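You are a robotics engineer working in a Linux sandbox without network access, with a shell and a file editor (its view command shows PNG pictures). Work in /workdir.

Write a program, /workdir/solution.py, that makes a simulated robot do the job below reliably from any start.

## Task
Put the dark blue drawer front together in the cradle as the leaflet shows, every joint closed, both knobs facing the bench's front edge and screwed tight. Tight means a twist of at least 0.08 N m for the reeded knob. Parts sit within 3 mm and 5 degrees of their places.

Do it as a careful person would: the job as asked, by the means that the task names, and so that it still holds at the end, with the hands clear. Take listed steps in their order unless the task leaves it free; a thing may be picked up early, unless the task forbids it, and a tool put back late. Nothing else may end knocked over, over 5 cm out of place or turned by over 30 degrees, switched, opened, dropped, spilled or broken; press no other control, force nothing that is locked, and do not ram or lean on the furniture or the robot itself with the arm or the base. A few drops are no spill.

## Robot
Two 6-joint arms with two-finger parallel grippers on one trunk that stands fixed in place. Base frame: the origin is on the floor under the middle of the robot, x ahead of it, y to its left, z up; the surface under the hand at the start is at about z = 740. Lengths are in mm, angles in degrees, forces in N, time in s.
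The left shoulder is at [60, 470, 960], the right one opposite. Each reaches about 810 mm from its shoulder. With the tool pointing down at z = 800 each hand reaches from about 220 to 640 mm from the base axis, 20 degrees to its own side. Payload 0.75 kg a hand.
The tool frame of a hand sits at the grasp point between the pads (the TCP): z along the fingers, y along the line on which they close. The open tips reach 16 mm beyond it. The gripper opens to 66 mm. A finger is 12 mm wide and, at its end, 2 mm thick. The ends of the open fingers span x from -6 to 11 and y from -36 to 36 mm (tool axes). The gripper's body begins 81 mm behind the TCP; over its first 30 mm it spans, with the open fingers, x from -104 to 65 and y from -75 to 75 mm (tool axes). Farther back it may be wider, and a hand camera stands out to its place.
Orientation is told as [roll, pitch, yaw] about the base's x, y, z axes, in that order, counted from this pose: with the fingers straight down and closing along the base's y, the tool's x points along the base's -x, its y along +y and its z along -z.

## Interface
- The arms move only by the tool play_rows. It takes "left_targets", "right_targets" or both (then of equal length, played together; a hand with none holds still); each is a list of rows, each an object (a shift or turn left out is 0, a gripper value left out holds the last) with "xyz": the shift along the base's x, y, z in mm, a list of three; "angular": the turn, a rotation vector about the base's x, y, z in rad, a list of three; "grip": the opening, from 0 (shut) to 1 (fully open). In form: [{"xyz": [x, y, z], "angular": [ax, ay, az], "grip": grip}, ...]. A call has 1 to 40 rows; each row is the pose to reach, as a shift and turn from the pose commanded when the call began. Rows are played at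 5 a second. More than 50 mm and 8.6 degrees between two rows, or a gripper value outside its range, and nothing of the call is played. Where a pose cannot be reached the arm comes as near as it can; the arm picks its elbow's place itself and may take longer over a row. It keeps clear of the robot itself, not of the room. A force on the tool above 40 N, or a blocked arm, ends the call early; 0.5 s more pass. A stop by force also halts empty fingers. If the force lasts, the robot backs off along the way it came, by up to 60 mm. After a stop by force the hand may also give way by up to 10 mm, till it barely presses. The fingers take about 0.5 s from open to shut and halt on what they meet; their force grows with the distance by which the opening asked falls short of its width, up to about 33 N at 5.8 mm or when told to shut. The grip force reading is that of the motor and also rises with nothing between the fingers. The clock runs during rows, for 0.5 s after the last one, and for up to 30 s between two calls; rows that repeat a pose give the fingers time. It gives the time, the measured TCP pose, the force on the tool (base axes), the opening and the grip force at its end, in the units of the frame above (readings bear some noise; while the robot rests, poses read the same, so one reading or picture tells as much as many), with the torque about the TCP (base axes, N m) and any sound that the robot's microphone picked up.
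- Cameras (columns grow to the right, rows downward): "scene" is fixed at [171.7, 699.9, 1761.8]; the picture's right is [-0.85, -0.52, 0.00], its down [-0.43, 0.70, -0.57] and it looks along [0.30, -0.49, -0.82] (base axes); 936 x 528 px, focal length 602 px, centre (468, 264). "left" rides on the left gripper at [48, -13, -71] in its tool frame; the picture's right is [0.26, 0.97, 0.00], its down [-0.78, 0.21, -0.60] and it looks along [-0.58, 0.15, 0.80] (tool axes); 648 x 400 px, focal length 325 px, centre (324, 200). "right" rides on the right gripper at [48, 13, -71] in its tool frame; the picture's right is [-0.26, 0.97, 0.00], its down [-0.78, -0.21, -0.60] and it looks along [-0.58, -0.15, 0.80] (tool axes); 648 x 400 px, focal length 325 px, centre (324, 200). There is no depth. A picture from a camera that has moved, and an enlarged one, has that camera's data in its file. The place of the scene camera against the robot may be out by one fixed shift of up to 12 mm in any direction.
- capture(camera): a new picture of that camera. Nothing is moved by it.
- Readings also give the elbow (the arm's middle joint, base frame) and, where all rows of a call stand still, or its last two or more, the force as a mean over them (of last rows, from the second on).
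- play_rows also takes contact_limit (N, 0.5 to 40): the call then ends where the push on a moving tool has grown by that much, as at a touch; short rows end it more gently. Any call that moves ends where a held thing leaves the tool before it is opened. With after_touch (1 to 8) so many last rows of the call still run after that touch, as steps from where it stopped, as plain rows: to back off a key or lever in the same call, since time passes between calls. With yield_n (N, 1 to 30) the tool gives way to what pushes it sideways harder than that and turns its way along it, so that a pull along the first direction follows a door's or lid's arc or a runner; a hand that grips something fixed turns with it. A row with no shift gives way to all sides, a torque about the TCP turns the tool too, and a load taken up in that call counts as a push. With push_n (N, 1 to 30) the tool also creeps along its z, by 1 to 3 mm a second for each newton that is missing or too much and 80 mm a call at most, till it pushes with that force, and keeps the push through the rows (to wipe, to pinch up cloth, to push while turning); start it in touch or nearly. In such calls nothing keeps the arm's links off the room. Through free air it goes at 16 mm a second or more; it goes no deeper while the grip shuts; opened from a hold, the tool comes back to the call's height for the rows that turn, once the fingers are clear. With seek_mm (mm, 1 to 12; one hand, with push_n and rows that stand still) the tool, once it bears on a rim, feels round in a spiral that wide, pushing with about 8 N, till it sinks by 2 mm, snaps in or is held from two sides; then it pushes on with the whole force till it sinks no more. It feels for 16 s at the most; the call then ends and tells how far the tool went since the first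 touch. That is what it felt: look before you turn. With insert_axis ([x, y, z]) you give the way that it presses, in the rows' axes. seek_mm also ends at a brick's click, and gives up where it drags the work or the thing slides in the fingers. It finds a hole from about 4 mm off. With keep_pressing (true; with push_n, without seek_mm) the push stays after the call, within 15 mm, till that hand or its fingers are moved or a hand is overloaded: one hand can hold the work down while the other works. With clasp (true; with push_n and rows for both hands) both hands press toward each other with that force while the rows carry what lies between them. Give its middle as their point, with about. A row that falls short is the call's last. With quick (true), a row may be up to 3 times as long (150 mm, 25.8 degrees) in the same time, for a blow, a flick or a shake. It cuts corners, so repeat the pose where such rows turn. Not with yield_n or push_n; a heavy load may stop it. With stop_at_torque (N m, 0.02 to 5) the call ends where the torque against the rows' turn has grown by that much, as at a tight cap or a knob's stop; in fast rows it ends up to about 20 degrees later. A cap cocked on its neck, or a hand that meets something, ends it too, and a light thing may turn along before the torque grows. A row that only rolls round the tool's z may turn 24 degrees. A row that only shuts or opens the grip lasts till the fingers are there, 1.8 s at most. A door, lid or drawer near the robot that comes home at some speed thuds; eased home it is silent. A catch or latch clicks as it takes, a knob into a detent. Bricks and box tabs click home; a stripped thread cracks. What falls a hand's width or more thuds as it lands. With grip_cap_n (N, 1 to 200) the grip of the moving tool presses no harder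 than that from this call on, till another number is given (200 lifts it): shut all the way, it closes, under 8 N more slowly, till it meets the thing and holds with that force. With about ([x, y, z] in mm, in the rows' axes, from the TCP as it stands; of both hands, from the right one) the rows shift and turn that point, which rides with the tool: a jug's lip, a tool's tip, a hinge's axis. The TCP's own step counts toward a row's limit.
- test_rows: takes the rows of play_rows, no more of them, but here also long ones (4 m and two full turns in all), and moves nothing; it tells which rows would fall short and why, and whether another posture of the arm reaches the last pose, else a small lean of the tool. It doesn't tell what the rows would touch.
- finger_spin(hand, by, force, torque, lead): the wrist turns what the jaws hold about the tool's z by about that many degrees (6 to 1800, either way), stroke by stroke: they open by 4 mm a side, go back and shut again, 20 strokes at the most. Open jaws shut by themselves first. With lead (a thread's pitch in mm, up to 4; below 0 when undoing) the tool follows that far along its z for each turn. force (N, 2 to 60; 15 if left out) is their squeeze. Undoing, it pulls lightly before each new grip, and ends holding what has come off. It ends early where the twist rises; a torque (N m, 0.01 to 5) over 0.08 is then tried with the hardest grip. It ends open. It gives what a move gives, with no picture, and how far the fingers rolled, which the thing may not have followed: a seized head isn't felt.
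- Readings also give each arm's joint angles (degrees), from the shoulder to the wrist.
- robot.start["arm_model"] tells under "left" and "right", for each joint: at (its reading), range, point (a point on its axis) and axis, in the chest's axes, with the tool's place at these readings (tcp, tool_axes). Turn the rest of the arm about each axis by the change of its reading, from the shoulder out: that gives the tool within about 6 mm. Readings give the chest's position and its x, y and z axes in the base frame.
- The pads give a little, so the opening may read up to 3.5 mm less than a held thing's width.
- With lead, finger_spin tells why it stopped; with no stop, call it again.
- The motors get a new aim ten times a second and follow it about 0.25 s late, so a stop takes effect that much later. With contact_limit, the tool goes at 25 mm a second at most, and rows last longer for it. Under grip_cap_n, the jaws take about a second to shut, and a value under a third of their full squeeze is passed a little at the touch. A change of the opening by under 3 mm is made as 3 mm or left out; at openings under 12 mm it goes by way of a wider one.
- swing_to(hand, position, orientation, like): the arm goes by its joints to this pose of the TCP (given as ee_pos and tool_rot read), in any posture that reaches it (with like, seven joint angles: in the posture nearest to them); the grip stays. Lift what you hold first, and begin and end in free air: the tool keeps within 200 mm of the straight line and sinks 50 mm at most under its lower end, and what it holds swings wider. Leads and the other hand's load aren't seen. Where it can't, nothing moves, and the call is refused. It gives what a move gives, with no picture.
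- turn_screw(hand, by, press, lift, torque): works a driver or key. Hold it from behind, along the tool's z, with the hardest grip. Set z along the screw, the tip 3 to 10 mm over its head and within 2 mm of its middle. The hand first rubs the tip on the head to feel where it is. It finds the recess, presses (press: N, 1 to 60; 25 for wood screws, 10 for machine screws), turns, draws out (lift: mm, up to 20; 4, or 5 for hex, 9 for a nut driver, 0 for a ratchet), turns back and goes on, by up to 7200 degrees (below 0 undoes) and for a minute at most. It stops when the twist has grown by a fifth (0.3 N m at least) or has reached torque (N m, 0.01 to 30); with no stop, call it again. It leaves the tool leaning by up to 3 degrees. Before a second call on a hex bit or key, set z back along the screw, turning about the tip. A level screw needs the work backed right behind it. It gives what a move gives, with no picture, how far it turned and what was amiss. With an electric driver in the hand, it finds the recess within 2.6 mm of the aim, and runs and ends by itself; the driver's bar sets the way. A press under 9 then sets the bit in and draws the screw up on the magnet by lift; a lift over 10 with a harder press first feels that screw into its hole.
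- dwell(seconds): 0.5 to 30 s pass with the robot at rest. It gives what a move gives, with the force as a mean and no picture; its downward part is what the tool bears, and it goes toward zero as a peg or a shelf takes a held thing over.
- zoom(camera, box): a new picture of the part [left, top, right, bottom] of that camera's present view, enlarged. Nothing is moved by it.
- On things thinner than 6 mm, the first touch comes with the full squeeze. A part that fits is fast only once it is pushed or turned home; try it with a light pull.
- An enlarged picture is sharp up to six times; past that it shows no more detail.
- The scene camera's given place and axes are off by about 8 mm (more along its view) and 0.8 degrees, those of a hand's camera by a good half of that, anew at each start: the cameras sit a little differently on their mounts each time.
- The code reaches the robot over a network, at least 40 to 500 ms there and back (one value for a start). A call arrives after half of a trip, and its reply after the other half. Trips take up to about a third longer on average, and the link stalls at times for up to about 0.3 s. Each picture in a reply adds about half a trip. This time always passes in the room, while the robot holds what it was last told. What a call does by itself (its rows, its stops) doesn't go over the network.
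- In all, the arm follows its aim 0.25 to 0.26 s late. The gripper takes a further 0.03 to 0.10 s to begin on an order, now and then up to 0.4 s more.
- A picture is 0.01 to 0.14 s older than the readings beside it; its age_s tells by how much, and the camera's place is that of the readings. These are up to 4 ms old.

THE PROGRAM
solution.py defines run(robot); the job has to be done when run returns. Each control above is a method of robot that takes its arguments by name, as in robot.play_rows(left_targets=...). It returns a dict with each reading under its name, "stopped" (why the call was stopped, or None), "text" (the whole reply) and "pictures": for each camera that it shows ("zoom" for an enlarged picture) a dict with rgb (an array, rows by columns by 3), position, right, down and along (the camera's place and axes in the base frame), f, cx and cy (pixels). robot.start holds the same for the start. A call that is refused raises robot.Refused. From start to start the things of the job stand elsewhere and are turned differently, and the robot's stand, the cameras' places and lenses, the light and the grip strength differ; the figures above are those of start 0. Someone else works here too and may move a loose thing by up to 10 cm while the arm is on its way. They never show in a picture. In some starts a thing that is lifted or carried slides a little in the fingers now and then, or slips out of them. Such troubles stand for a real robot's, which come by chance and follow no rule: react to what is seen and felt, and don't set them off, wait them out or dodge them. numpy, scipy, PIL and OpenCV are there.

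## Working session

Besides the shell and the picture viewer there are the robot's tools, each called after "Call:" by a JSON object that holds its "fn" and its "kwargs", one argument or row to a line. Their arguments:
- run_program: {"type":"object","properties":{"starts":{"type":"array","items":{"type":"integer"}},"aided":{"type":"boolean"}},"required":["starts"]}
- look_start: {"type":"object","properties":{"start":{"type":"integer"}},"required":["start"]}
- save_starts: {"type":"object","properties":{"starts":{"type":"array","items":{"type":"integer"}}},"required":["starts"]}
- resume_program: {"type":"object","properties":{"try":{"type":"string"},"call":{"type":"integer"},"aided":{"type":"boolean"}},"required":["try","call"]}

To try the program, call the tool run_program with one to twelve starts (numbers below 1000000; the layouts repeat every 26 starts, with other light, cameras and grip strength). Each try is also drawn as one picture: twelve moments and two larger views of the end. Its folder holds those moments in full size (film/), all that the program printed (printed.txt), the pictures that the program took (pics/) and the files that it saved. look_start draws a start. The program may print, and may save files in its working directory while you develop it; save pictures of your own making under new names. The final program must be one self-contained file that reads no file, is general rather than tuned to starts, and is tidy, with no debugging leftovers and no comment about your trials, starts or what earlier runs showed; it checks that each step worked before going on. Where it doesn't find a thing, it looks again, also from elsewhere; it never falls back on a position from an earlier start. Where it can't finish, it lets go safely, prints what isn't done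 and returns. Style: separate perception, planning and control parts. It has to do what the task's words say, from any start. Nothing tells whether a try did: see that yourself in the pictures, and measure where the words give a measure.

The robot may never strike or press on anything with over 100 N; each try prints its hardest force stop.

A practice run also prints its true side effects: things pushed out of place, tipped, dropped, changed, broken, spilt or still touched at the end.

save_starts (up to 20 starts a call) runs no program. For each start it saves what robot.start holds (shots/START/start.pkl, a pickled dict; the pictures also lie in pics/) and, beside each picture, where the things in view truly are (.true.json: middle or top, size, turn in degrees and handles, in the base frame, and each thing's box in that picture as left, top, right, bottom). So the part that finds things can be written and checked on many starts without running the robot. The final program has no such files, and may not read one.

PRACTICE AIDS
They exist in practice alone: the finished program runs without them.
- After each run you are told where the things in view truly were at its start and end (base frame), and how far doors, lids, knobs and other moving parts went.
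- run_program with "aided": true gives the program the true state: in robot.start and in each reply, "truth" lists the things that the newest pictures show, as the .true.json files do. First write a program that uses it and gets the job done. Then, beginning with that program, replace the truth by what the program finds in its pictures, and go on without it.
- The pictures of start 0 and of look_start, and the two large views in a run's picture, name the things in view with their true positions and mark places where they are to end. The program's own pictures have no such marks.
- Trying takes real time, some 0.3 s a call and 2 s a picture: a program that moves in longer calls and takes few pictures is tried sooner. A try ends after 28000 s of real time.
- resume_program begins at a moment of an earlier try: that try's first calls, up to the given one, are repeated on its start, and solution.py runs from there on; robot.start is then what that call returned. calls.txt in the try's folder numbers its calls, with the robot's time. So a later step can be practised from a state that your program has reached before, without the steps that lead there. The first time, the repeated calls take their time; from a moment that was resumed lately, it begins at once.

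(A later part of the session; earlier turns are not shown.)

```bash
cd /workdir; sed -n 1,330p dev/g_plan.py
```

```text
# ======================================================================================
# Planning: keeping clear of things
# ======================================================================================

USUAL_LOW = np.array([-160, -95, 30, -163, 18, -165]) * DEG
USUAL_HIGH = np.array([160, 62, 165, 163, 108, 165]) * DEG
AT_WORK, IN_TRANSIT = np.array([7.0, 0.4, -1.0, 0.0]), np.array([25.0, 18.0, 15.0, 55.0])
RANDOM = np.random.default_rng(0)


def strain(q):
    """A cost that grows from 0 to 1 for each joint that nears an end of its usual range."""
    return (np.clip(1 - np.minimum(q - USUAL_LOW, USUAL_HIGH - q) / (22 * DEG), 0, 1) ** 2).sum()


def block_distances(points, blocks):
    """The distance of each point from the nearest of some blocks (axes, centres and half sizes)."""
    axes, centres, halves = blocks
    beyond = np.abs((points - centres[:, None]) @ axes) - halves[:, None]
    outside = np.maximum(beyond, 0)
    return (np.sqrt(np.einsum("bpk,bpk->bp", outside, outside)) + np.minimum(beyond.max(2), 0)).min(0)


def stacked(placed):
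    """The blocks of some (pose, blocks) pairs as three arrays."""
    rows = [(T[:3, :3], apply(T, centre), half) for T, blocks in placed for centre, half in blocks]
    return [np.array(column) for column in zip(*rows)]


class Arm:
    """An arm at true joint angles q, with its opening and the kind of thing that it holds at `hold`."""

    LINKS = np.array([(1 - t, t, 0) for t in (0.4, 0.6, 0.8, 1)] + [(0, 1 - t, t) for t in (0.17, 0.33, 0.5, 0.67, 0.83)])
    LINK_RADIUS = 48.0

    def __init__(self, hand, q, shift, opening, kind=None, hold=None):
        self.hand, self.q, self.shift, self.opening, self.kind, self.hold = hand, q, shift, opening, kind, hold
        self.posture = Posture(hand, q)
        self.tool = shifted(self.posture.tool, shift)

    def at(self, q):
        return Arm(self.hand, q, self.shift, self.opening, self.kind, self.hold)

    def reaching(self, tool, slack=0.0):
        """The arm with its tool at this pose, or None if that is out of its usual range."""
        q = joint_angles(self.hand, shifted(tool, -self.shift))
        if q is None or (q < USUAL_LOW - slack).any() or (q > USUAL_HIGH + slack).any():
            return None
        return self.at(q)

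    def holding(self, opening, kind=None, hold=None):
        return Arm(self.hand, self.q, self.shift, opening, kind, hold)

    def balls(self):
        """Centres and radii that cover the links, the hand, the fingers and the load, and where these start."""
        joints = np.array([self.posture.shoulder, self.posture.elbow, self.posture.wrist]) + self.shift
        spheres = HAND_SPHERES[self.hand]
        local = [spheres[:, :3]] + [probes + side * self.opening / 2 * EY for side, probes in FINGER_PROBES.items()]
        centres = np.vstack([self.LINKS @ joints, apply(self.tool, np.vstack(local))])
        starts = [0, len(self.LINKS) + len(spheres), len(centres)]
        centres = np.vstack([centres, apply(self.tool @ self.hold, self.kind.probes) if self.kind else [1e4 * EZ]])
        radii = np.zeros(len(centres))
        radii[:starts[1]] = np.r_[np.full(len(self.LINKS), self.LINK_RADIUS), spheres[:, 3]]
        return centres, radii, starts

    def from_itself(self):
        """How far the hand's outer parts and the load are from the arm's own links."""
        centres, radii, starts = self.balls
        links, outer = len(self.LINKS), np.r_[starts[1] - 4:starts[1], starts[2]:len(centres)]
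        return (cdist(centres[outer], centres[:links - 1]).min(1) - radii[outer]).min() - self.LINK_RADIUS

    def from_arm(self, arm):
        """The distance of each of this arm's balls from another arm and its load."""
        centres, radii, starts = arm.balls
        distances = (cdist(self.balls[0], centres[:starts[2]]) - np.maximum(radii[:starts[2]], 4)).min(1)
        distances[:self.balls[2][1]] -= 6
        if arm.kind:
            distances = np.minimum(distances, block_distances(self.balls[0], stacked([(arm.tool @ arm.hold, arm.kind.blocks)])))
        return distances


class Workspace:
    """What the arms must keep clear of: the bench, the things, each other and whatever stands behind the things."""

    YS = np.arange(-1000.0, 1001, 20)
    FIXED = [PLATFORM, (np.array([BENCH_FRONT + 500, 0, BENCH_Z - 50]), np.array([500, 1500, 50]))]
    LEVERS = np.array([750, 750, 550, 330, 350, 200])

    def __init__(self, things, arms, back, middle):
        """things maps each thing that isn't held to its pose; back is the x of the free space's end for each y."""
        self.things, self.arms, self.back, self.middle = things, arms, back, middle
        self.blocks = stacked([(np.eye(4), self.FIXED)] + [(T, thing.kind.blocks) for thing, T in things.items()])

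    def with_thing(self, thing, T=None):
        """The same with a thing put elsewhere, or taken away."""
        things = {t: P for t, P in {**self.things, thing: T}.items() if P is not None}
        return Workspace(things, self.arms, self.back, self.middle)

    def with_arms(self, *arms):
        return Workspace(self.things, arms, self.back, self.middle)

    def clearance(self, arm):
        """The free distance round an arm's body, its fingers and its load, and how far over the bench the load is."""
        centres, radii, starts = arm.balls
        x, y, z = centres.T
        free = np.minimum(block_distances(centres, self.blocks), 760 - np.abs(y - self.middle))
        free = np.minimum(free, np.maximum(0.9 * (np.interp(y, self.YS, self.back) - x) + 0.45 * (z - BENCH_Z), z - 1030))
        for near in self.arms:
            if near.hand != arm.hand:
                free = np.minimum(free, arm.from_arm(near))
        clear = np.minimum.reduceat(free - radii, starts)
        clear[0] = min(clear[0], arm.from_itself() + 10)
        return np.r_[clear, x[starts[2]:].mean() - BENCH_FRONT if arm.kind else np.inf]

    def along(self, arm, tools, need, slack=0.0):
        """The arm at each of some tool poses and its least clearance; None if one is out of reach or too tight."""
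        arms = []
        for tool in tools:
            arms.append(arm.reaching(tool, slack))
            if arms[-1] is None or np.abs(arms[-1].q - arms[0].q).max() > 2:
                return None
        least = np.full(4, np.inf)
        for step in arms:
            least = np.minimum(least, self.clearance(step))
            if (least < need).any():
                return None
        return arms, least

    def stroke(self, arm):
        """The angles of the last joint between which the hand can roll freely, in the clockwise order."""
        ends, need = [], min(AT_WORK[0] + 3, self.clearance(arm)[0] - 2)
        for step in np.array([-1, 1]) * SIDE[arm.hand] * 6 * DEG:
            q = arm.q
            while abs(q[5] + step) < 168 * DEG and self.clearance(arm.at(q + step * np.eye(6)[5]))[0] > need:
                q = q + step * np.eye(6)[5]
            ends.append(q[5])
        return ends

    def _share_free(self, arm, start, end, need):
        """The share of a straight move of the joints that is free."""
        length, done, safe = np.abs(end - start) @ self.LEVERS + 1e-6, 0.0, 0.0
        while True:
            spare = (self.clearance(arm.at(start + done * (end - start))) - need).min()
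            if spare < 0:
                return safe
            if done == 1:
                return 1.0
            safe, done = done, min(1.0, done + max(1.5 * spare, 20) / length)

    def route(self, arm, goal):
        """Joint angles that lead the arm to the goal by free straight moves, or None."""
        need = np.minimum(IN_TRANSIT, np.minimum(self.clearance(arm), self.clearance(arm.at(goal))) - 2)
        if self._share_free(arm, arm.q, goal, need) == 1:
            return [goal]
        trees = [[[arm.q]], [[goal]]]
        for count in range(600):
            width = min(0.15 + count / 150, 1) * np.array([0.6, 0.6, 0.6, 1.2, 0.7, 1.5])
            target = arm.q + RANDOM.random() * (goal - arm.q) + width * (RANDOM.normal(size=6) - (0, 0.6, 0.3, 0, 0, 0))
            target, paths = np.clip(target, USUAL_LOW, USUAL_HIGH), {}
            for k in (count % 2, 1 - count % 2):
                path = min(trees[k], key=lambda nodes: np.abs(nodes[-1] - target) @ self.LEVERS)
                share = self._share_free(arm, path[-1], target, need)
                if share < 1:
                    share *= 0.8
                target = path[-1] + share * (target - path[-1])
                paths[k] = path + [target]
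                if share > 0.05:
                    trees[k].append(paths[k])
            if share == 1:
                return self._shortened(arm, paths[0] + paths[1][-2::-1], need)[1:]
        return None

    def _shortened(self, arm, path, need):
        for _ in range(4):
            k = 1
            while k < len(path) - 1:
                before, after = path[k - 1], path[k + 1]
                eased = (path[k] + (before + after) / 2) / 2
                if self._share_free(arm, before, after, need) == 1:
                    del path[k]
                    continue
                if self._share_free(arm, before, eased, need) == self._share_free(arm, eased, after, need) == 1:
                    path[k] = eased
                k += 1
        return path


# ======================================================================================
# Planning: grasps
# ======================================================================================


class Grasp:
    """A way to hold a part: the tool's pose in the part's axes, the way in, the part's width there and a cost."""

    def __init__(self, tool, into, width, cost, planned=True):
        self.tool, self.hold, self.into, self.width, self.cost = tool, inverse(tool), into, width, cost
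        self.opening, self.planned = min(width + 18, FULL_OPENING), planned

    @property
    def swivels(self):
        """Whether this is a hold on a panel's stud, round which the panel turns easily."""
        return self.width < 6

    def measured(self, hold):
        """The same grasp with the part where it truly sits in the hand."""
        return Grasp(inverse(hold), self.into, self.width, self.cost, False)

    def turned(self, turn):
        """The grasp that a turn of the part's axes makes of this one."""
        return Grasp(turn @ self.tool, turn[:3, :3] @ self.into, self.width, self.cost, self.planned)

    def approach(self, T):
        """The tool's poses on a part at T, and on the way out from there; a level way out soon bends up."""
        way = -T[:3, :3] @ unit(self.into + self.tool[:3, 2])
        level = abs(way[2]) < 0.15 and self.width < 45
        return [shifted(T @ self.tool, by) for by in (0, 20 * way, 22 * way + 45 * EZ if level else 48 * way)]


def pinches(centre, into, closing, room, width, leans, cost=0.0, off_axis=3.5):
    """Grasps on a spot, with fingertips that go `room` beyond it, leaning about the line on which they close."""
    grasps = []
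    for flip, lean in itertools.product((-1, 1), {sign * lean * DEG for lean in leans for sign in (-1, 1)}):
        R = rotation(lean * closing) @ axes_from(into, flip * closing)
        beyond = min((room - 5 * abs(np.sin(lean))) / np.cos(lean), 14)
        grasps.append(Grasp(pose(R, centre - R @ (off_axis, 0, 16 - beyond)), into, width, cost + 0.8 * lean ** 2))
    return grasps


def rail_grasps():
    grasps = []
    for s, y in itertools.product((-1, 1), (0, -28, 28)):
        grasps += pinches(np.array([0, y, s * 9]), -s * EZ, EX, 13, 20, (0, 15, 30, 45), abs(y) / 50)
        grasps += pinches(y * EY, -s * EX, EZ, 7.5, 45, (0, 20, 35), abs(y) / 50)
    return grasps


def upright_grasps():
    grasps = []
    for s in (-1, 1):
        for z in (0, -18, 18):
            grasps += pinches(z * EZ, -s * EX, EY, 7.5, 45, (0, 15, 27, 40), abs(z) / 100)
        grasps += pinches(s * 30 * EZ, -s * EZ, EX, 12, 20, (0, 20, 40, 55, 70))
    return grasps


def panel_grasps():
    grasps = []
    for turn in np.arange(0, 180, 22.5) * DEG:
        grasps += pinches(-11.4 * EX, EX, rot_x(turn) @ EY, 6.4, 5, (0, 15, 28, 40))
    for s in (-1, 1):
        grasps += pinches(s * 43 * EZ, -s * EZ, EX, 12, 8, (0, 20, 35, 50))
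    return grasps


def knob_grasps():
    return [grasp for turn in np.arange(0, 180, 30) * DEG
            for grasp in pinches(-22 * EX, EX, rot_x(turn) @ EY, 9, KNOB_WIDTH, (0, 20, 35), off_axis=0)]


GRASPS = {"rail": rail_grasps(), "upright": upright_grasps(), "panel": panel_grasps(), "knob": knob_grasps()}
KNOB_GRIP = 28.5
STEADYING_GRASPS = [grasp for y in range(-160, 161, 40)
                    for grasp in pinches(np.array([0, y, -9]), EZ, EX, 13, 20, (0, 20, 35, 45, 55))]
SCREWING_GRASPS = [Grasp(pose(axes_from(EX, rot_x(turn * DEG) @ EY), -KNOB_GRIP * EX), EX, KNOB_WIDTH, 0)
                   for turn in range(0, 360, 30)]


# ======================================================================================
# Planning: how a part gets to its place
# ======================================================================================


class Slot:
    """A place of the finished front: a pose on another slot's part, reached by going along `way`.

    On its way the part goes into something at each of its entries: a distance from home, with the direction
    in which the fit is close there. The parts in the slots `guides` lead it, a push takes it as far as `stop`,
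    and a knob is then started on its thread by way of `rolls`.
    """

    def __init__(self, title, kind, base, offset, entries, guides=(), way=-EZ, stop=0.0):
        self.title, self.kind, self.base, self.offset, self.way = title, kind, base, offset, way
        self.entries, self.depth, self.guides, self.stop = entries, max(entries, default=0), guides, stop
        self.thing, self.fast, self.rolls = None, False, [roll * DEG for roll in (30, 60, 90) if kind is KNOB]
        self.family = "upright" if kind in (STILE, MUNTIN) else kind.name

    def nominal(self, cradle):
        """The part's pose in the finished front, for a cradle at this pose."""
        return self.base.nominal(cradle) @ self.offset if self.base else cradle

    def leading_points(self):
        """The points of the part that enter first."""
        ahead = self.kind.probes @ (self.way @ self.offset[:3, :3])
        return self.kind.probes[ahead > ahead.max() - 1]

    def raised(self, lift):
        """The part's pose on its base when it is still so far from home."""
        return shifted(self.offset, -lift * self.way)

    def staging(self):
        """The part's pose on its base at the end of its way through free air."""
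        return shifted(self.raised(self.depth + 12), (25 + 25 * self.way[0]) * EZ)

    def socket(self, poses):
        """The pose that the base would have if the guides, whose poses are given by thing, stood on it exactly."""
        if not self.guides:
            return poses(self.base.thing)
        points = np.array([(0, y, z) for z in (-60, 60) for y in (-12, 12)])
        return best_fit(np.vstack([apply(slot.offset, points) for slot in self.guides]),
                        np.vstack([apply(poses(slot.thing), points) for slot in self.guides]),
                        np.tile([0.1, 0.1, 1, 1], len(self.guides)))

    def nudges(self, entry):
        """The shifts with which to try an entry, one after the other."""
        close = self.entries[entry]
        return [a * close + b * cross(self.way, close)
                for a, b in ((0, 0), (0, 0), (1.6, 0), (-1.6, 0), (0, 1.6), (0, -1.6), (3, 0), (-3, 0))]


def assembly():
    """The leaflet's steps, each a list of slots; the first slot is the cradle itself."""
    height, mortise = (RAIL_HEIGHT + UPRIGHT_HEIGHT) / 2, {TENON: EX, TENON - GROOVE: EY}
    cradle = Slot("cradle", CRADLE, None, None, {})
    rail = Slot("bottom rail", RAIL, cradle, pose(None, (PLATE + RAIL_HEIGHT / 2) * EZ), {22: EX})
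    stiles = [Slot(hand + " stile", STILE, rail, pose(rot_z(np.pi * (s < 0)), (0, -s * STILE_Y, height)), mortise)
              for hand, s in SIDE.items()]
```

```bash
cd /workdir; sed -n 330,600p dev/g_plan.py
```

```text
              for hand, s in SIDE.items()]
    muntin = Slot("muntin", MUNTIN, rail, pose(None, height * EZ), mortise)
    panels = [Slot(hand + " panel", PANEL, rail, pose(None, (0, -s * PANEL_Y, height)), {129: EY, 109: EX}, [stile, muntin])
              for (hand, s), stile in zip(SIDE.items(), stiles)]
    top = Slot("top rail", RAIL, rail, shifted(HALF_TURN_X, 2 * height * EZ), mortise, stiles + [muntin])
    knobs = [Slot(hand + " knob", KNOB, panel, pose(None, -4 * EX), {STUD: EZ}, way=EX, stop=THREAD - 1)
             for hand, panel in zip(SIDE, panels)]
    return [[cradle], [rail], stiles, [muntin], panels, [top], knobs]


class Option:
    """A way to do something with one hand, and what it costs."""

    def __init__(self, cost, arm, grasp, **details):
        self.cost, self.arm, self.grasp = cost, arm, grasp
        self.__dict__.update(details)


def cheapest(options):
    return min((option for option in options if option), key=lambda option: option.cost, default=None)


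def effort(arms, clear):
    """The cost of some postures and of their least clearance."""
    return max(strain(arm.q) for arm in arms) + 1.5 * np.exp(-(clear[0] - AT_WORK[0]) / 12)


class Planner:
    """Chooses hands, grasps and meeting places for one part that is to go into one slot."""

    def __init__(self, space, thing, slot=None, avoid=()):
        self.space, self.arms = space.with_arms(*avoid).with_thing(thing), {arm.hand: arm for arm in space.arms}
        self.thing, self.slot, self.grasps = thing, slot, GRASPS[thing.family]

    def reach(self, hand, grasp, T, slack=0.0):
        """Going in to the part at T with open fingers, or out again. Fingers that have held it are clear of it."""
        arm, tools = self.arms[hand].holding(grasp.opening), grasp.approach(T)
        if not arm.reaching(tools[0], slack):
            return None
        going = (self.space.with_thing(self.thing, T) if grasp.planned else self.space).along(arm, tools, AT_WORK, slack)
        return going and Option(grasp.cost + effort(*going), going[0][-1], grasp, pose=T, at=going[0][0])

    def pick(self, hand, grasp, T, slack=0.0):
        """Taking the part from where it rests at T."""
        option = self.reach(hand, grasp, T, slack)
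        lifting = option and self.space.along(option.at.holding(grasp.width, self.thing.kind, grasp.hold),
                                              [shifted(T @ grasp.tool, 45 * EZ)], AT_WORK, slack)
        if not lifting:
            return None
        option.cost += max(strain(lifting[0][0].q) - strain(option.at.q), 0)
        return option

    def put(self, hand, grasp, slack=0.0):
        """The best way to bring the part home in this grasp; `turn` is the symmetry that it uses."""
        slot, options = self.slot, []
        if slot.kind is KNOB and grasp.tool[0, 2] < np.cos(28 * DEG):
            return None
        arm, base = self.arms[hand].holding(grasp.width, slot.kind, grasp.hold), self.space.things[slot.base.thing]
        poses = [slot.offset, slot.staging(), slot.raised(slot.depth / 2), slot.raised(slot.depth + 12)]
        poses += [slot.offset @ pose(rot_x(roll)) for roll in slot.rolls]
        for turn in slot.kind.symmetries:
            going = self.space.along(arm, [base @ T @ turn @ grasp.tool for T in poses], AT_WORK - (0, 0, np.inf, 0), slack)
            leaving = going and self.reach(hand, grasp, base @ poses[-1 if slot.kind is KNOB else 0] @ turn, slack)
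            if leaving:
                options.append(Option(max(effort(*going), leaving.cost - grasp.cost), going[0][1], grasp, turn=turn))
        return cheapest(options)

    def puts(self):
        options = [self.put(hand, grasp) for hand in SIDE for grasp in self.grasps] if self.slot else []
        return {(option.arm.hand, option.grasp): option for option in options if option}

    def picks(self, T):
        options = [self.pick(hand, grasp, T) for hand in SIDE for grasp in self.grasps]
        return sorted(filter(None, options), key=lambda option: option.cost)

    def direct(self, picks):
        """The best of some picks after which the same hand can put the part home."""
        return cheapest(Option(pick.cost + self.puts[key].cost, pick.arm, pick.grasp, pose=pick.pose)
                        for pick in picks if (key := (pick.arm.hand, pick.grasp)) in self.puts)

    def best_pick(self, T):
        """The pick that leads home best: directly, through the other hand, or else by way of the bench."""
        picks = self.picks(T)
        options = [self.direct(picks)]
        if not options[0] or options[0].cost > 2:
            for hand in SIDE:
                for pick in [pick for pick in picks if pick.arm.hand == hand][:8]:
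                    meeting = self.handover(hand, pick.grasp, 150)
                    if meeting:
                        options.append(Option(1.5 + pick.cost + meeting.cost, pick.arm, pick.grasp, pose=T))
        return cheapest(options) or cheapest(Option(pick.cost + 6, pick.arm, pick.grasp, pose=T) for pick in picks)

    def handover(self, hand, grasp, tries=700):
        """Where the part, held in this grasp, can pass to the other hand in a grasp that leads home."""
        takers = [put for (taker, _), put in self.puts.items() if taker != hand and not put.grasp.swivels
                  and self._compatible(hand, grasp, put.grasp)]
        takers = sorted(takers, key=lambda put: put.cost + put.grasp.cost)[:10]
        giver, taker, meetings = self.arms[hand].holding(grasp.width, self.thing.kind, grasp.hold), self.arms[other(hand)], []
        for _ in range(tries * bool(takers)):
            R = axes_from(RANDOM.normal((0.3, 0.7 * SIDE[hand], -0.5), 0.4), RANDOM.normal(size=3))
            T = pose(R @ grasp.hold[:3, :3], RANDOM.uniform((335, -110, 860), (470, 110, 1060)))
            first = giver.reaching(T @ grasp.tool)
            for put in takers if first else ():
                second = taker.reaching(T @ put.grasp.tool)
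                if second:
                    cost = put.cost + put.grasp.cost + strain(first.q) + strain(second.q) + (T[2, 3] - 860) / 400
                    meetings.append(Option(cost, first, put.grasp, pose=T))
        for meeting in sorted(meetings, key=lambda option: option.cost)[:60]:
            T, taking = meeting.pose, meeting.grasp
            if (self.space.clearance(meeting.arm) < IN_TRANSIT + 5).any():
                continue
            coming = self.space.with_arms(meeting.arm).along(taker.holding(taking.opening), taking.approach(T), AT_WORK + (3, 4, 0, 0))
            holder = coming and coming[0][0].holding(taking.width)
            if coming and self.space.with_arms(holder).along(giver.holding(grasp.opening), grasp.approach(T), AT_WORK):
                return meeting
        return None

    def _compatible(self, hand, grasp, taking):
        """Whether two hands can be on the part in these grasps at once."""
        def points(hand, grasp):
            tips = [probes + side * grasp.opening / 2 * EY for side, probes in FINGER_PROBES.items()]
            balls = np.vstack([HAND_SPHERES[hand] + (0, 0, 0, 7)] + [np.c_[tip, np.full(len(tip), 7)] for tip in tips])
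            return apply(grasp.tool, balls[:, :3]), balls[:, 3]

        (a, ra), (b, rb) = points(hand, grasp), points(other(hand), taking)
        return (cdist(a, b) - ra[:, None] - rb).min() > 3

    def regrasp(self, T):
        """A hold on the part, which stands in its slot at T, in which it can be brought home."""
        options = []
        for (hand, _), put in self.puts.items():
            option = self.reach(hand, put.grasp.turned(put.turn), T, 4 * DEG)
            options.append(option and Option(option.cost + put.cost, option.arm, option.grasp))
        return cheapest(options)

    def resting_place(self, hand, grasp, is_bare):
        """Where to lay the part down so that it is out of the way and easy to take; with less care if need be."""
        kind, options = self.thing.kind, []
        others = [column[len(Workspace.FIXED):] for column in self.space.blocks]
        for count in range(24000):
            careless = count > 14000
            if careless and options or sum(option.cost < 1.6 + len(options) / 40 for option in options) >= 4:
                break
            attitude = kind.rests[count % len(kind.rests)]
            place = RANDOM.uniform((BENCH_FRONT + 25, -560, 0), (640, 560, 8 * careless))
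            T = pose(rot_z(RANDOM.uniform(-np.pi, np.pi)) @ attitude,
                     place + (0, self.space.middle, BENCH_Z - (kind.probes @ attitude[2]).min()))
            points = apply(T, kind.probes)
            if not is_bare(points) or block_distances(points, others).min() < (8 if careless else 22):
                continue
            down = self.pick(hand, grasp, T, 8 * DEG * careless)
            if down:
                picks = (self.pick(*key, T) for key in self.puts or itertools.product(SIDE, self.grasps))
                onward = (self.direct if self.slot else cheapest)(filter(None, picks))
                cost = down.cost + (onward.cost if onward else 7) + abs(place[1]) / 800
                options.append(Option(cost, down.arm, grasp, pose=T))
        return cheapest(options)


def screwing(space, slot, rail, cradle):
    """How to screw a slot's knob tight: an option for the hand that turns it, and one for the other on the top rail."""
    panel = slot.base.nominal(cradle)
    planner, turners = Planner(space.with_thing(slot.base.thing, panel), slot.thing), []
    for hand, grasp in itertools.product(SIDE, SCREWING_GRASPS):
        option = planner.reach(hand, grasp, panel @ slot.raised(THREAD / 2), 8 * DEG)
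        if option:
            start, end = planner.space.stroke(option.at)
            option.cost += 3 - abs(end - start) + 0.3 * abs(option.at.q[5] - (start + end) / 2)
            option.sweep = [option.at.at(np.r_[option.at.q[:5], roll]) for roll in np.linspace(start, end, 7)]
            turners.append(option)
    plans = []
    for turner in filter(None, (cheapest(option for option in turners if option.arm.hand == hand) for hand in SIDE)):
        planner, holders = Planner(space, rail, None, turner.sweep + [turner.arm]), []
        for grasp in STEADYING_GRASPS:
            option = planner.reach(other(turner.arm.hand), grasp, space.things[rail])
            if option:
                option.cost += abs(option.at.tool[1, 3] - turner.at.tool[1, 3] - 30) / 150
                holders.append(option)
        holder = cheapest(holders)
        plans.append((turner.cost + (holder.cost if holder else 6), turner, holder))
    return min(plans, key=lambda plan: plan[0])[1:] if plans else (None, None)


def built(space, slots, cradle):
    """The workspace as it will be when some more slots are filled."""
    for slot in slots:
        if not slot.thing:
            space = space.with_thing(Thing(slot.title, slot.family, slot.kind), slot.nominal(cradle))
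    return space


def shut_in(space, thing, slots, cradle):
    """Whether a loose part lies where some slots are, or would be hard to take once they are filled."""
    T = space.things[thing]
    places = stacked([(shifted(slot.nominal(cradle), lift * EZ), slot.kind.blocks) for slot in slots for lift in (0, 30)])
    if block_distances(apply(T, thing.kind.probes), places).min() < 8:
        return True
    later = cheapest(Planner(built(space, slots, cradle), thing).picks(T))
    if later and later.cost < 1.5:
        return False
    now = cheapest(Planner(space, thing).picks(T))
    return bool(now) and (not later or later.cost > now.cost + 0.5)


def obstacles(space, thing):
    """The loose parts without which a part could be taken."""
    T = space.things[thing]
    return [part for part, there in space.things.items() if part is not thing and not part.placed
            and gap(there, T)[0] < 320 and Planner(space.with_thing(part), thing).picks(T)]


def viewpoint(space, arm, mount, points, hidden, facing=None, across=None, nearest=130):
    """A posture from which the arm's camera sees some points.

    hidden(arm, eye) tells the share of them that is hidden. The camera stands within 50 degrees of the
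    direction `facing`, and rather at a right angle to the direction `across`.
    """
    centre, options = points.mean(0), []
    aim = rot_x(-12 * DEG)
    for _ in range(2500):
        direction, distance = unit(RANDOM.normal(size=3)), nearest * RANDOM.uniform(1, 1.8) ** 2
        direction[2] = abs(direction[2])
        if facing is not None:
            direction = unit(facing + 0.75 * direction)
        camera = pose(axes_from(-direction, RANDOM.normal(size=3)) @ aim, centre + distance * direction)
        there = arm.reaching(camera @ inverse(mount))
        if there:
            cost = distance / 200 + strain(there.q) + np.abs(there.q - arm.q) @ Workspace.LEVERS / 2500
            cost += direction[2] ** 2 + (0 if across is None else 1.5 * (direction @ across) ** 2)
            options.append(Option(cost, there, None, eye=camera[:3, 3]))
    best = None
    for option in sorted(options, key=lambda option: option.cost):
        if best and option.cost > best.cost:
            break
        if (space.clearance(option.arm) > IN_TRANSIT + 3).all():
            option.cost += 4 * hidden(option.arm, option.eye)
            best = cheapest([best, option])
    return best and best.arm


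def free_depth(things, leaflet):
    """For each y of Workspace.YS: up to which x the bench is free, judged by the leaflet and by what lies before it."""
    def aside(points, margin):
        return np.maximum(np.abs(Workspace.YS[:, None] - points[:, 1]) - margin, 0)

    points = np.vstack([apply(T, thing.kind.probes) for thing, T in things.items()])
    used = np.maximum((points[:, 0] + 15 - 0.5 * aside(points, 60)).max(1), np.median(points[:, 0]) + 60)
    if len(leaflet) < 200:
        return used
    return np.clip((leaflet[:, 0] - 15 + 0.8 * aside(leaflet, 40)).min(1), used, 800)
```

```bash
cd /workdir; cat dev/f_scene.py
```

```text
# ======================================================================================
# Perception: the scene as it is known
# ======================================================================================


class Thing:
    """A thing of the job. It lies loose, is held by a hand, or is placed in the cradle."""

    def __init__(self, name, family, kind):
        self.name, self.family, self.kind, self.frame = name, family, kind, Frame(name)
        self.holder, self.grasp, self.placed = None, None, False
        self.grooves, self.identified = {}, family not in ("rail", "upright")


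class Scene:
    """The things, the arms' true postures and the cameras' true places."""

    NUMBERS = {"rail": 2, "panel": 2, "upright": 3, "cradle": 1, "knob": 2}
    SCENE_CAMERA = spread(0.8, (10, 10, 16))

    def __init__(self, start):
        self.belief, self.things = Belief(), []
        self.names, self.balances = itertools.count(), {}
        self.tools, self.opening, self.q = {}, {}, {}
        for hand in SIDE:
            self.belief.put(hand, np.zeros(13), ToolFrame.ERRORS)
            self.belief.put(hand + " play", np.zeros(6), ToolFrame.PLAY)
            self.belief.put(hand + " camera", nominal_mount(hand), spread(0.4, (2.8, 2.8, 4.5)))
            self.tools[hand] = ToolFrame(hand, hand + " play", joint_angles(hand, tool_reading(start, hand)), 0)
        self.belief.put("scene camera", camera_reading(start["pictures"]["scene"]), self.SCENE_CAMERA)

    def read(self, q, opening):
        """Takes in the arms' readings."""
        self.opening = dict(opening)
        for hand, tool in self.tools.items():
            travel = np.abs(q[hand] - tool.q)
            if travel.max() > 0.2 * DEG:
                self.belief.fade(tool.play, np.exp(-travel / (8 * DEG) - travel.max()), ToolFrame.PLAY)
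                self.belief.loosen(hand, 0.02 * np.sqrt(min(travel.max(), 1)) * ToolFrame.ERRORS)
            tool.q, tool.torques = q[hand], Posture(hand, q[hand]).weight_torques(*self.load(hand))

    @property
    def cradle(self):
        return next((thing for thing in self.things if thing.kind is CRADLE), None)

    def held(self, hand):
        return next((thing for thing in self.things if thing.holder == hand), None)

    def load(self, hand):
        thing = self.held(hand)
        return (thing.kind.mass, self.belief.values[thing.name][:3, 3]) if thing else (0.0, np.zeros(3))

    def pose(self, thing):
        return self.belief.pose(thing.frame)

    def tool(self, hand):
        return self.belief.pose(self.tools[hand])

    def camera(self, name):
        return Frame(name + " camera", self.tools.get(name))

    def readings_for(self, hand, tool):
        """The joint readings at which the tool truly has this pose; None if it is out of reach."""
        q = joint_angles(hand, shifted(tool, -self.belief.values[hand][10:]))
        if q is None:
            return None
        return q - self.tools[hand].slack(self.belief.values, Posture(hand, q).weight_torques(*self.load(hand)))

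    def loose(self, family=None):
        return [t for t in self.things if not (t.placed or t.holder) and family in (None, t.family)]

    def missing(self):
        return [family for family, number in self.NUMBERS.items()
                if sum(thing.family == family for thing in self.things) < number]

    def add(self, family, kind, T, sigma):
        thing = Thing(f"{family} {next(self.names)}", family, kind)
        self.belief.put(thing.name, T, sigma)
        self.things.append(thing)
        return thing

    def remove(self, thing):
        """Forgets a thing, and whatever sits on it."""
        for child in [t for t in self.things if t.frame.parent is thing.frame]:
            self.remove(child)
        self.things.remove(thing)
        self.belief.drop(thing.name)

    def turn(self, thing, by):
        """Gives a held thing other axes, in which it looks the same."""
        self.belief.turn(thing.name, by)
        thing.grasp = thing.grasp.turned(inverse(by))

    def attach(self, thing, parent, T, sigma):
        thing.frame.parent = parent
        self.belief.put(thing.name, T, sigma)

    def hold(self, hand, thing, grasp):
        """Notes that a hand has shut on a thing, which squares it and centres it between the pads."""
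        T = self.belief.relative(thing.frame, self.tools[hand])[0]
        closing, spot = T[:3, :3] @ grasp.tool[:3, 1], apply(T, grasp.tool[:3, 3])
        if thing.kind is KNOB or grasp.swivels:
            closing, spot = unit(EY - T[1, 0] * T[:3, 0]), apply(T, grasp.tool[0, 3] * EX)
        square = rotation(cross(closing, EY))
        T = pose(square @ T[:3, :3], square @ (T[:3, 3] - spot) + spot * (1, 0, 1))
        thing.holder, thing.grasp, thing.placed = hand, grasp, False
        self.attach(thing, self.tools[hand], T, spread((1.2, 1.5, 1.2), (1.5, 0.8, 1.5), T[:3, :3].T))

    def let_go(self, thing):
        """Notes that a thing now rests on the bench."""
        thing.holder = thing.grasp = None
        self.attach(thing, None, self.pose(thing), spread(1, 1.2))

    def seat(self, thing, base, offset):
        """Notes that a thing now sits in its joint on another, though perhaps not quite home."""
        thing.holder, thing.grasp, thing.placed = None, None, True
        self.attach(thing, base.frame, offset, spread(0.6, (0.5, 0.7, 2.5)))

    def sway(self):
        """Notes that the front may have leant over a little in its cradle, and its parts in their joints."""
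        def lean(things, degrees, height):
            twist = degrees * DEG * np.r_[EY, cross(height * EZ, EY)]
            self.belief.loosen_together({t.name: np.linalg.solve(twists(values[t.name]), twist) for t in things})

        values = self.belief.values
        for rail in [t for t in self.things if t.placed and t.frame.parent is self.cradle.frame]:
            parts = [t for t in self.things if t.frame.parent is rail.frame]
            lean([rail], 1.2, PLATE + 10)
            lean(parts, 0.6, RAIL_HEIGHT / 2 - 5)
            for part in parts:
                lean([part], 0.4 if part.family == "upright" else 0.15, RAIL_HEIGHT / 2 - 5)

    # Views

    def robot_bodies(self, tools):
        bodies = []
        for hand, tool in tools.items():
            posture = Posture(hand, tool.q)
            bodies += [(Fixed(pose(None, side * self.opening[hand] / 2 * EY), tool), shape)
                       for side, shape in FINGERS.items()]
            bodies += [(tool, HAND_BODY), (Fixed(posture.fore_frame), FOREARM_BODY),
                       (Fixed(posture.upper_frame), UPPER_ARM_BODY)]
        return bodies + [(None, ROBOT_BASE), (None, BENCH_TOP)]

    def view(self, camera, raw, zoomed=False, lasting=False):
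        """A view of a new picture. A lasting one stays valid when the arms have moved on."""
        picture = Picture(raw, self.balances.get(camera) if zoomed else None)
        self.balances[camera] = picture.balance
        tools = self.tools
        if lasting:
            tools = {hand: ToolFrame(hand, tool.play, tool.q, tool.torques) for hand, tool in tools.items()}
            if camera in tools:
                tools[camera].play = f"past play {next(self.names)}"
                self.belief.put(tools[camera].play, np.zeros(6), ToolFrame.PLAY)
        return View(picture, Frame(camera + " camera", tools.get(camera)), self.robot_bodies(tools))

    def forget_views(self):
        for name in [name for name in self.belief.values if name.startswith("past play")]:
            self.belief.drop(name)

    def bodies(self):
        return [(thing.frame, thing.kind.shape) for thing in self.things]

    def fit(self, views, things, sweep=True):
        bodies = self.bodies()
        return Fit(self.belief, [view.with_bodies(bodies) for view in views], [t.frame for t in things]).run(sweep)

    def place_camera(self, hand, view):
        """Finds where a hand's camera truly sits, from the fingers that it sees."""
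        fingers = [frame for frame, shape in view.bodies
                   if shape in FINGERS.values() and frame.parent is view.camera.parent]
        name = hand + " camera"
        for scale in (1.0, 0.3):
            self.belief.put(name, self.belief.values[name], scale * spread(0.4, (2.8, 2.8, 4.5)))
            fit = Fit(self.belief, [view], fingers, 12).run()
            fit.accept()
        self.belief.loosen(name, spread(0.1, 0.3))
        return min(fit.support(finger)[0] for finger in fingers) > 0.5

    def track(self, views, watched):
        """Takes in some views; returns those of the watched things that they don't show where they should be."""
        rest = [thing for thing in self.things if thing not in watched]
        fit = self.fit(views, rest)
        found, expected = fit.total()
        if found >= 0.5 * expected:
            fit.accept()
            for thing in self.loose():
                if thing in rest and fit.support(thing.frame)[0] < 0.25 and 20 < fit.support(thing.frame)[1] < found:
                    self.remove(thing)
        return [thing for thing in watched if not self._follow(views, thing)]

    def _follow(self, views, thing):
        """Finds a thing again that may have slid a little, slid by more, or been turned."""
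        before, usual = self.belief.state(), None
        best = (0.35 if thing.holder else 0.5, None)
        for start, size, handicap, enough in self._guesses(thing):
            if best[0] > enough:
                break
            self.belief.values[thing.name] = before[0][thing.name] @ start
            self.belief.loosen(thing.name, self._slide_doubt(thing, size))
            fit = self.fit(views, [thing])
            found, expected = fit.counts[thing.frame]
            usual = expected if usual is None else usual
            score = found / max(expected, usual, 1) - handicap * (1 + 30 / (found + 10))
            if usual <= 8:
                score = bool(thing.holder or thing.placed) - handicap
            if score > best[0]:
                fit.accept()
                best = (score, self.belief.state())
            self.belief.restore(before)
        self.belief.restore(best[1] or before)
        return bool(best[1])

    def _guesses(self, thing):
        """Where a thing may be: a move in its axes, a doubt, a handicap, and the score that makes the guess needless."""
        yield np.eye(4), 0.4, 0, 1
        yield np.eye(4), 5, 0.045, 0.93
        pivots = [pose(R) for R in (rot_z(np.pi / 2), np.eye(3), rot_x(np.pi / 2))]
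        if thing.holder:
            pivots = [inverse(self.belief.values[thing.name])] + pivots[:thing.grasp.swivels]
        for angle, pivot in itertools.product((15, -15, 30, -30, 45, -45)[:6 if thing.holder else 2], pivots):
            yield pivot @ pose(rot_y(angle * DEG)) @ inverse(pivot), 5, 0.15, 0.6

    def _slide_doubt(self, thing, size):
        if not thing.holder:
            return spread((0.4 * size, 0.4 * size, size), size, self.pose(thing)[:3, :3].T)
        root = spread((0.3 * size, size, 0.3 * size), (size, 0.2 * size, size), self.belief.values[thing.name][:3, :3].T)
        rocks = thing.kind is KNOB
        return np.c_[root, spread(size * np.array([2 * thing.grasp.swivels, rocks, rocks]), 0)]

    # Telling parts apart

    @staticmethod
    def narrow_face(thing, side):
        """A narrow long face of a rail or upright: its normal and a grid of points across and along it."""
        normal, along = (side * EZ, 130 * EY) if thing.family == "rail" else (side * EY, 40 * EZ)
        return normal, 22.5 * normal + np.arange(-8, 9)[:, None, None] * EX + np.linspace(-1, 1, 15)[:, None] * along

    def read_grooves(self, view, thing):
        """Notes for each narrow face that the view shows well whether it has the dark stripe of a groove."""
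        T, camera = self.pose(thing), self.belief.pose(view.camera)
        placed = [(self.belief.pose(frame), shape) for frame, shape in self.bodies() + view.bodies]
        for side in (-1, 1):
            normal, points = self.narrow_face(thing, side)
            pixels, depth = view.picture.pixels(camera, apply(T, points))
            lips = pixels[[0, -1]].reshape(-1, 2)
            met = first_hits(camera[:3, 3], view.picture.rays(camera, lips), placed)[0]
            shown = ((np.abs(met - depth[[0, -1]].ravel()) < 2) & view.picture.shows(lips, 2)).reshape(2, -1).all(0)
            sight = apply(inverse(T), camera[:3, 3]) - points[8]
            shown &= (np.abs(sight[:, 0]) < 1.6 * sight @ normal) & (np.linalg.norm(pixels[0] - pixels[-1], axis=1) > 11)
            if shown.sum() >= 4:
                profile = view.picture.read(pixels[:, shown])[..., 0].mean(1)
                dip = min(profile[k] / min(profile[1:k].max(), profile[k + 1:-1].max()) for k in range(4, 13))
                thing.grooves.setdefault(side, []).append(dip)

    def grooved(self, thing, side):
        """Whether a narrow face has a groove; None if that isn't known."""
        dip = np.median(thing.grooves.get(side, [0.6]))
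        return None if 0.5 < dip < 0.7 else bool(dip < 0.6)

    def identify(self):
        """Settles each rail's and upright's kind and which way round it lies; returns the faces still to be seen."""
        unseen = []
        for thing in self.loose("rail") + self.loose("upright"):
            faces = {side: self.grooved(thing, side) for side in (-1, 1)}
            kinds = [t.kind for t in self.things if t.family == "upright" and t is not thing and t.identified]
            one_groove = thing.family == "rail" or MUNTIN in kinds or False in faces.values()
            if thing.identified:
                continue
            if thing.family == "upright" and (all(faces.values()) or kinds.count(STILE) == 2):
                thing.kind, thing.identified = MUNTIN, True
            elif one_groove and faces[-1] != faces[1]:
                thing.kind, thing.identified = RAIL if thing.family == "rail" else STILE, True
                if faces[-1] or faces[1] is False:
                    self.belief.turn(thing.name, HALF_TURN_X)
            else:
                unseen += [(thing, side) for side in (-1, 1) if faces[side] is None or faces[-1] is faces[1] is False]
                continue
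            return self.identify()
        return unseen

    # Finding things

    def bench_map(self, views):
        sights = []
        for view in views:
            camera = self.belief.pose(view.camera)
            placed = [(self.belief.pose(frame), shape) for frame, shape in view.bodies + self.bodies()
                      if shape is not BENCH_TOP and shape is not CRADLE.shape]
            sights.append((view.picture, camera, silhouette(view.picture, camera, placed)))
        return BenchMap(sights)

    def relax(self, share):
        """Forgets a share of what is known of the cameras and of where things are."""
        for hand in SIDE:
            self.belief.loosen(hand, share * ToolFrame.ERRORS)
        self.belief.loosen("scene camera", share * self.SCENE_CAMERA)
        for thing in self.things:
            if thing.frame.parent is None:
                self.belief.loosen(thing.name, share * self._rest_doubt(thing.family, self.pose(thing), 5, 12))

    def align(self, view):
        """Corrects a camera's pose by the things known so far; False if it shows too little of them."""
        fit = self.fit([view], self.things)
        found, expected = fit.total()
        if found < max(0.65 * expected, 25):
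            return False
        fit.accept()
        self.relax(0.1)
        return True

    def survey(self, views):
        """Finds what is missing, taking in each view as soon as known things tie it to the others."""
        tied, rest = [], list(views)
        while rest:
            fresh = [view for view in rest if self.align(view)] if self.things else rest[:1]
            if not fresh:
                break
            tied, rest = tied + fresh, [view for view in rest if view not in fresh]
            self._refit(tied)
            self.discover(tied if self.things else fresh)
        self._refit(tied)
        if self.missing():
            self.discover(tied)
            self._refit(tied)
        self._review(tied)
        return tied

    def _review(self, views):
        """Forgets each placed part that the views don't bear out, provided that it turns up elsewhere."""
        placed = [thing for thing in self.things if thing.placed and thing.kind is not CRADLE]
        fit = placed and self.fit(views, placed, False)
        for thing in placed:
            share, count = fit.support(thing.frame)
            if thing in self.things and share < 0.4 and count > 10:
                things, state = list(self.things), self.belief.state()
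                self.remove(thing)
                self.discover(views)
                if thing.family in self.missing():
                    self.things = things
                    self.belief.restore(state)

    def _refit(self, views):
        """Fits everything anew to some views, and forgets the loose things that they don't bear out."""
        if self.things:
            self.relax(0.5)
            fit = self.fit(views, self.things, False)
            wide = Fit(self.belief, fit.views, fit.wanted).reach_out().run(False)
            fit = max(fit, wide, key=lambda fit: fit.total()[0])
            fit.accept()
            for thing in self.loose():
                share, count = fit.support(thing.frame)
                if share < 0.7 and count > 8:
                    self.remove(thing)

    def discover(self, views):
        """Looks for all missing things in some views, the large ones first."""
        for family in self.missing():
            while family in self.missing():
                bench = self.bench_map(views)
                matches = sorted(((score, T, pattern.kind) for pattern in PATTERNS[family]
                                  for score, T in bench.match(pattern, 3) if score > pattern.least),
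                                 key=lambda match: -match[0])
                best = (0.65, None)
                for _, T, kind in matches:
                    for turn in (0, np.pi / 2) if kind is PANEL else (0,):
                        trial = self._try(views, family, kind, pose(rot_z(turn) @ T[:3, :3], T[:3, 3]))
                        best = max(best, trial, key=lambda b: b[0])
                    if best[0] > 0.9:
                        break
                if best[1] is None:
                    break
                self._adopt(views[0].camera, family, *best[1:])

    @staticmethod
    def _rest_doubt(family, T, turn, shift):
        tilt, up = {"panel": (5, 6), "cradle": (0.02, 0.05)}.get(family, (0.5, 0.5))
        return spread((tilt, tilt, turn), (shift, shift, up), T[:3, :3].T)

    def _try(self, views, family, kind, T):
        """How well a thing fits the views when it lies about like this: a score, its kind, pose and doubt."""
        before = self.belief.state()
        self.belief.cov *= 0.02
        thing = self.add(family, kind, T, self._rest_doubt(family, T, 2.5, 3.5))
        fit = self.fit(views, [thing]).run(False)
        fit.accept()
        share, count = fit.support(thing.frame)
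        T, doubt = self.pose(thing), np.linalg.cholesky(self.belief.doubt(thing.frame))
        self.things.remove(thing)
        self.belief.restore(before)
        return (kind is CRADLE or not self._occupied(kind, T)) * share * count / (count + 2), kind, T, doubt

    def _adopt(self, camera, family, kind, T, doubt):
        """Takes in a new thing, whose pose is known as that camera sees it."""
        thing = self.add(family, kind, T, self._rest_doubt(family, T, 15, 80))
        thing.placed = kind is CRADLE
        self.belief.observe(thing.frame, camera, inverse(self.belief.pose(camera)) @ T,
                            np.c_[2 * doubt, spread((3, 3, 0), (0, 0, 30), T[:3, :3].T)])
        self._lay_flat(thing)

    def _occupied(self, kind, T):
        points = apply(T, kind.blocks[0][0] + 0.5 * (kind.probes - kind.blocks[0][0]))
        return any(np.any(np.all(np.abs(apply(inverse(self.pose(thing)), points) - centre) < half, axis=1))
                   for thing in self.things if thing.kind is not CRADLE for centre, half in thing.kind.blocks[:1])

    def _lay_flat(self, thing):
        """Takes a part that lies nearly flat on the bench to lie exactly so."""
        T = self.pose(thing)
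        up = np.round(T[2, :3])
        if T[2, :3] @ up > np.cos(1.5 * DEG) and np.abs(up).sum() == 1:
            flat = pose(rotation(cross(T[:3, :3] @ up, EZ)) @ T[:3, :3], T[:3, 3])
            height = apply(flat, thing.kind.probes)[:, 2].min() - BENCH_Z
            if abs(height) < 2.5:
                self.belief.observe(thing.frame, None, shifted(flat, -height * EZ),
                                    spread((0.2, 0.2, 40), (50, 50, 0.3), T[:3, :3].T))
```

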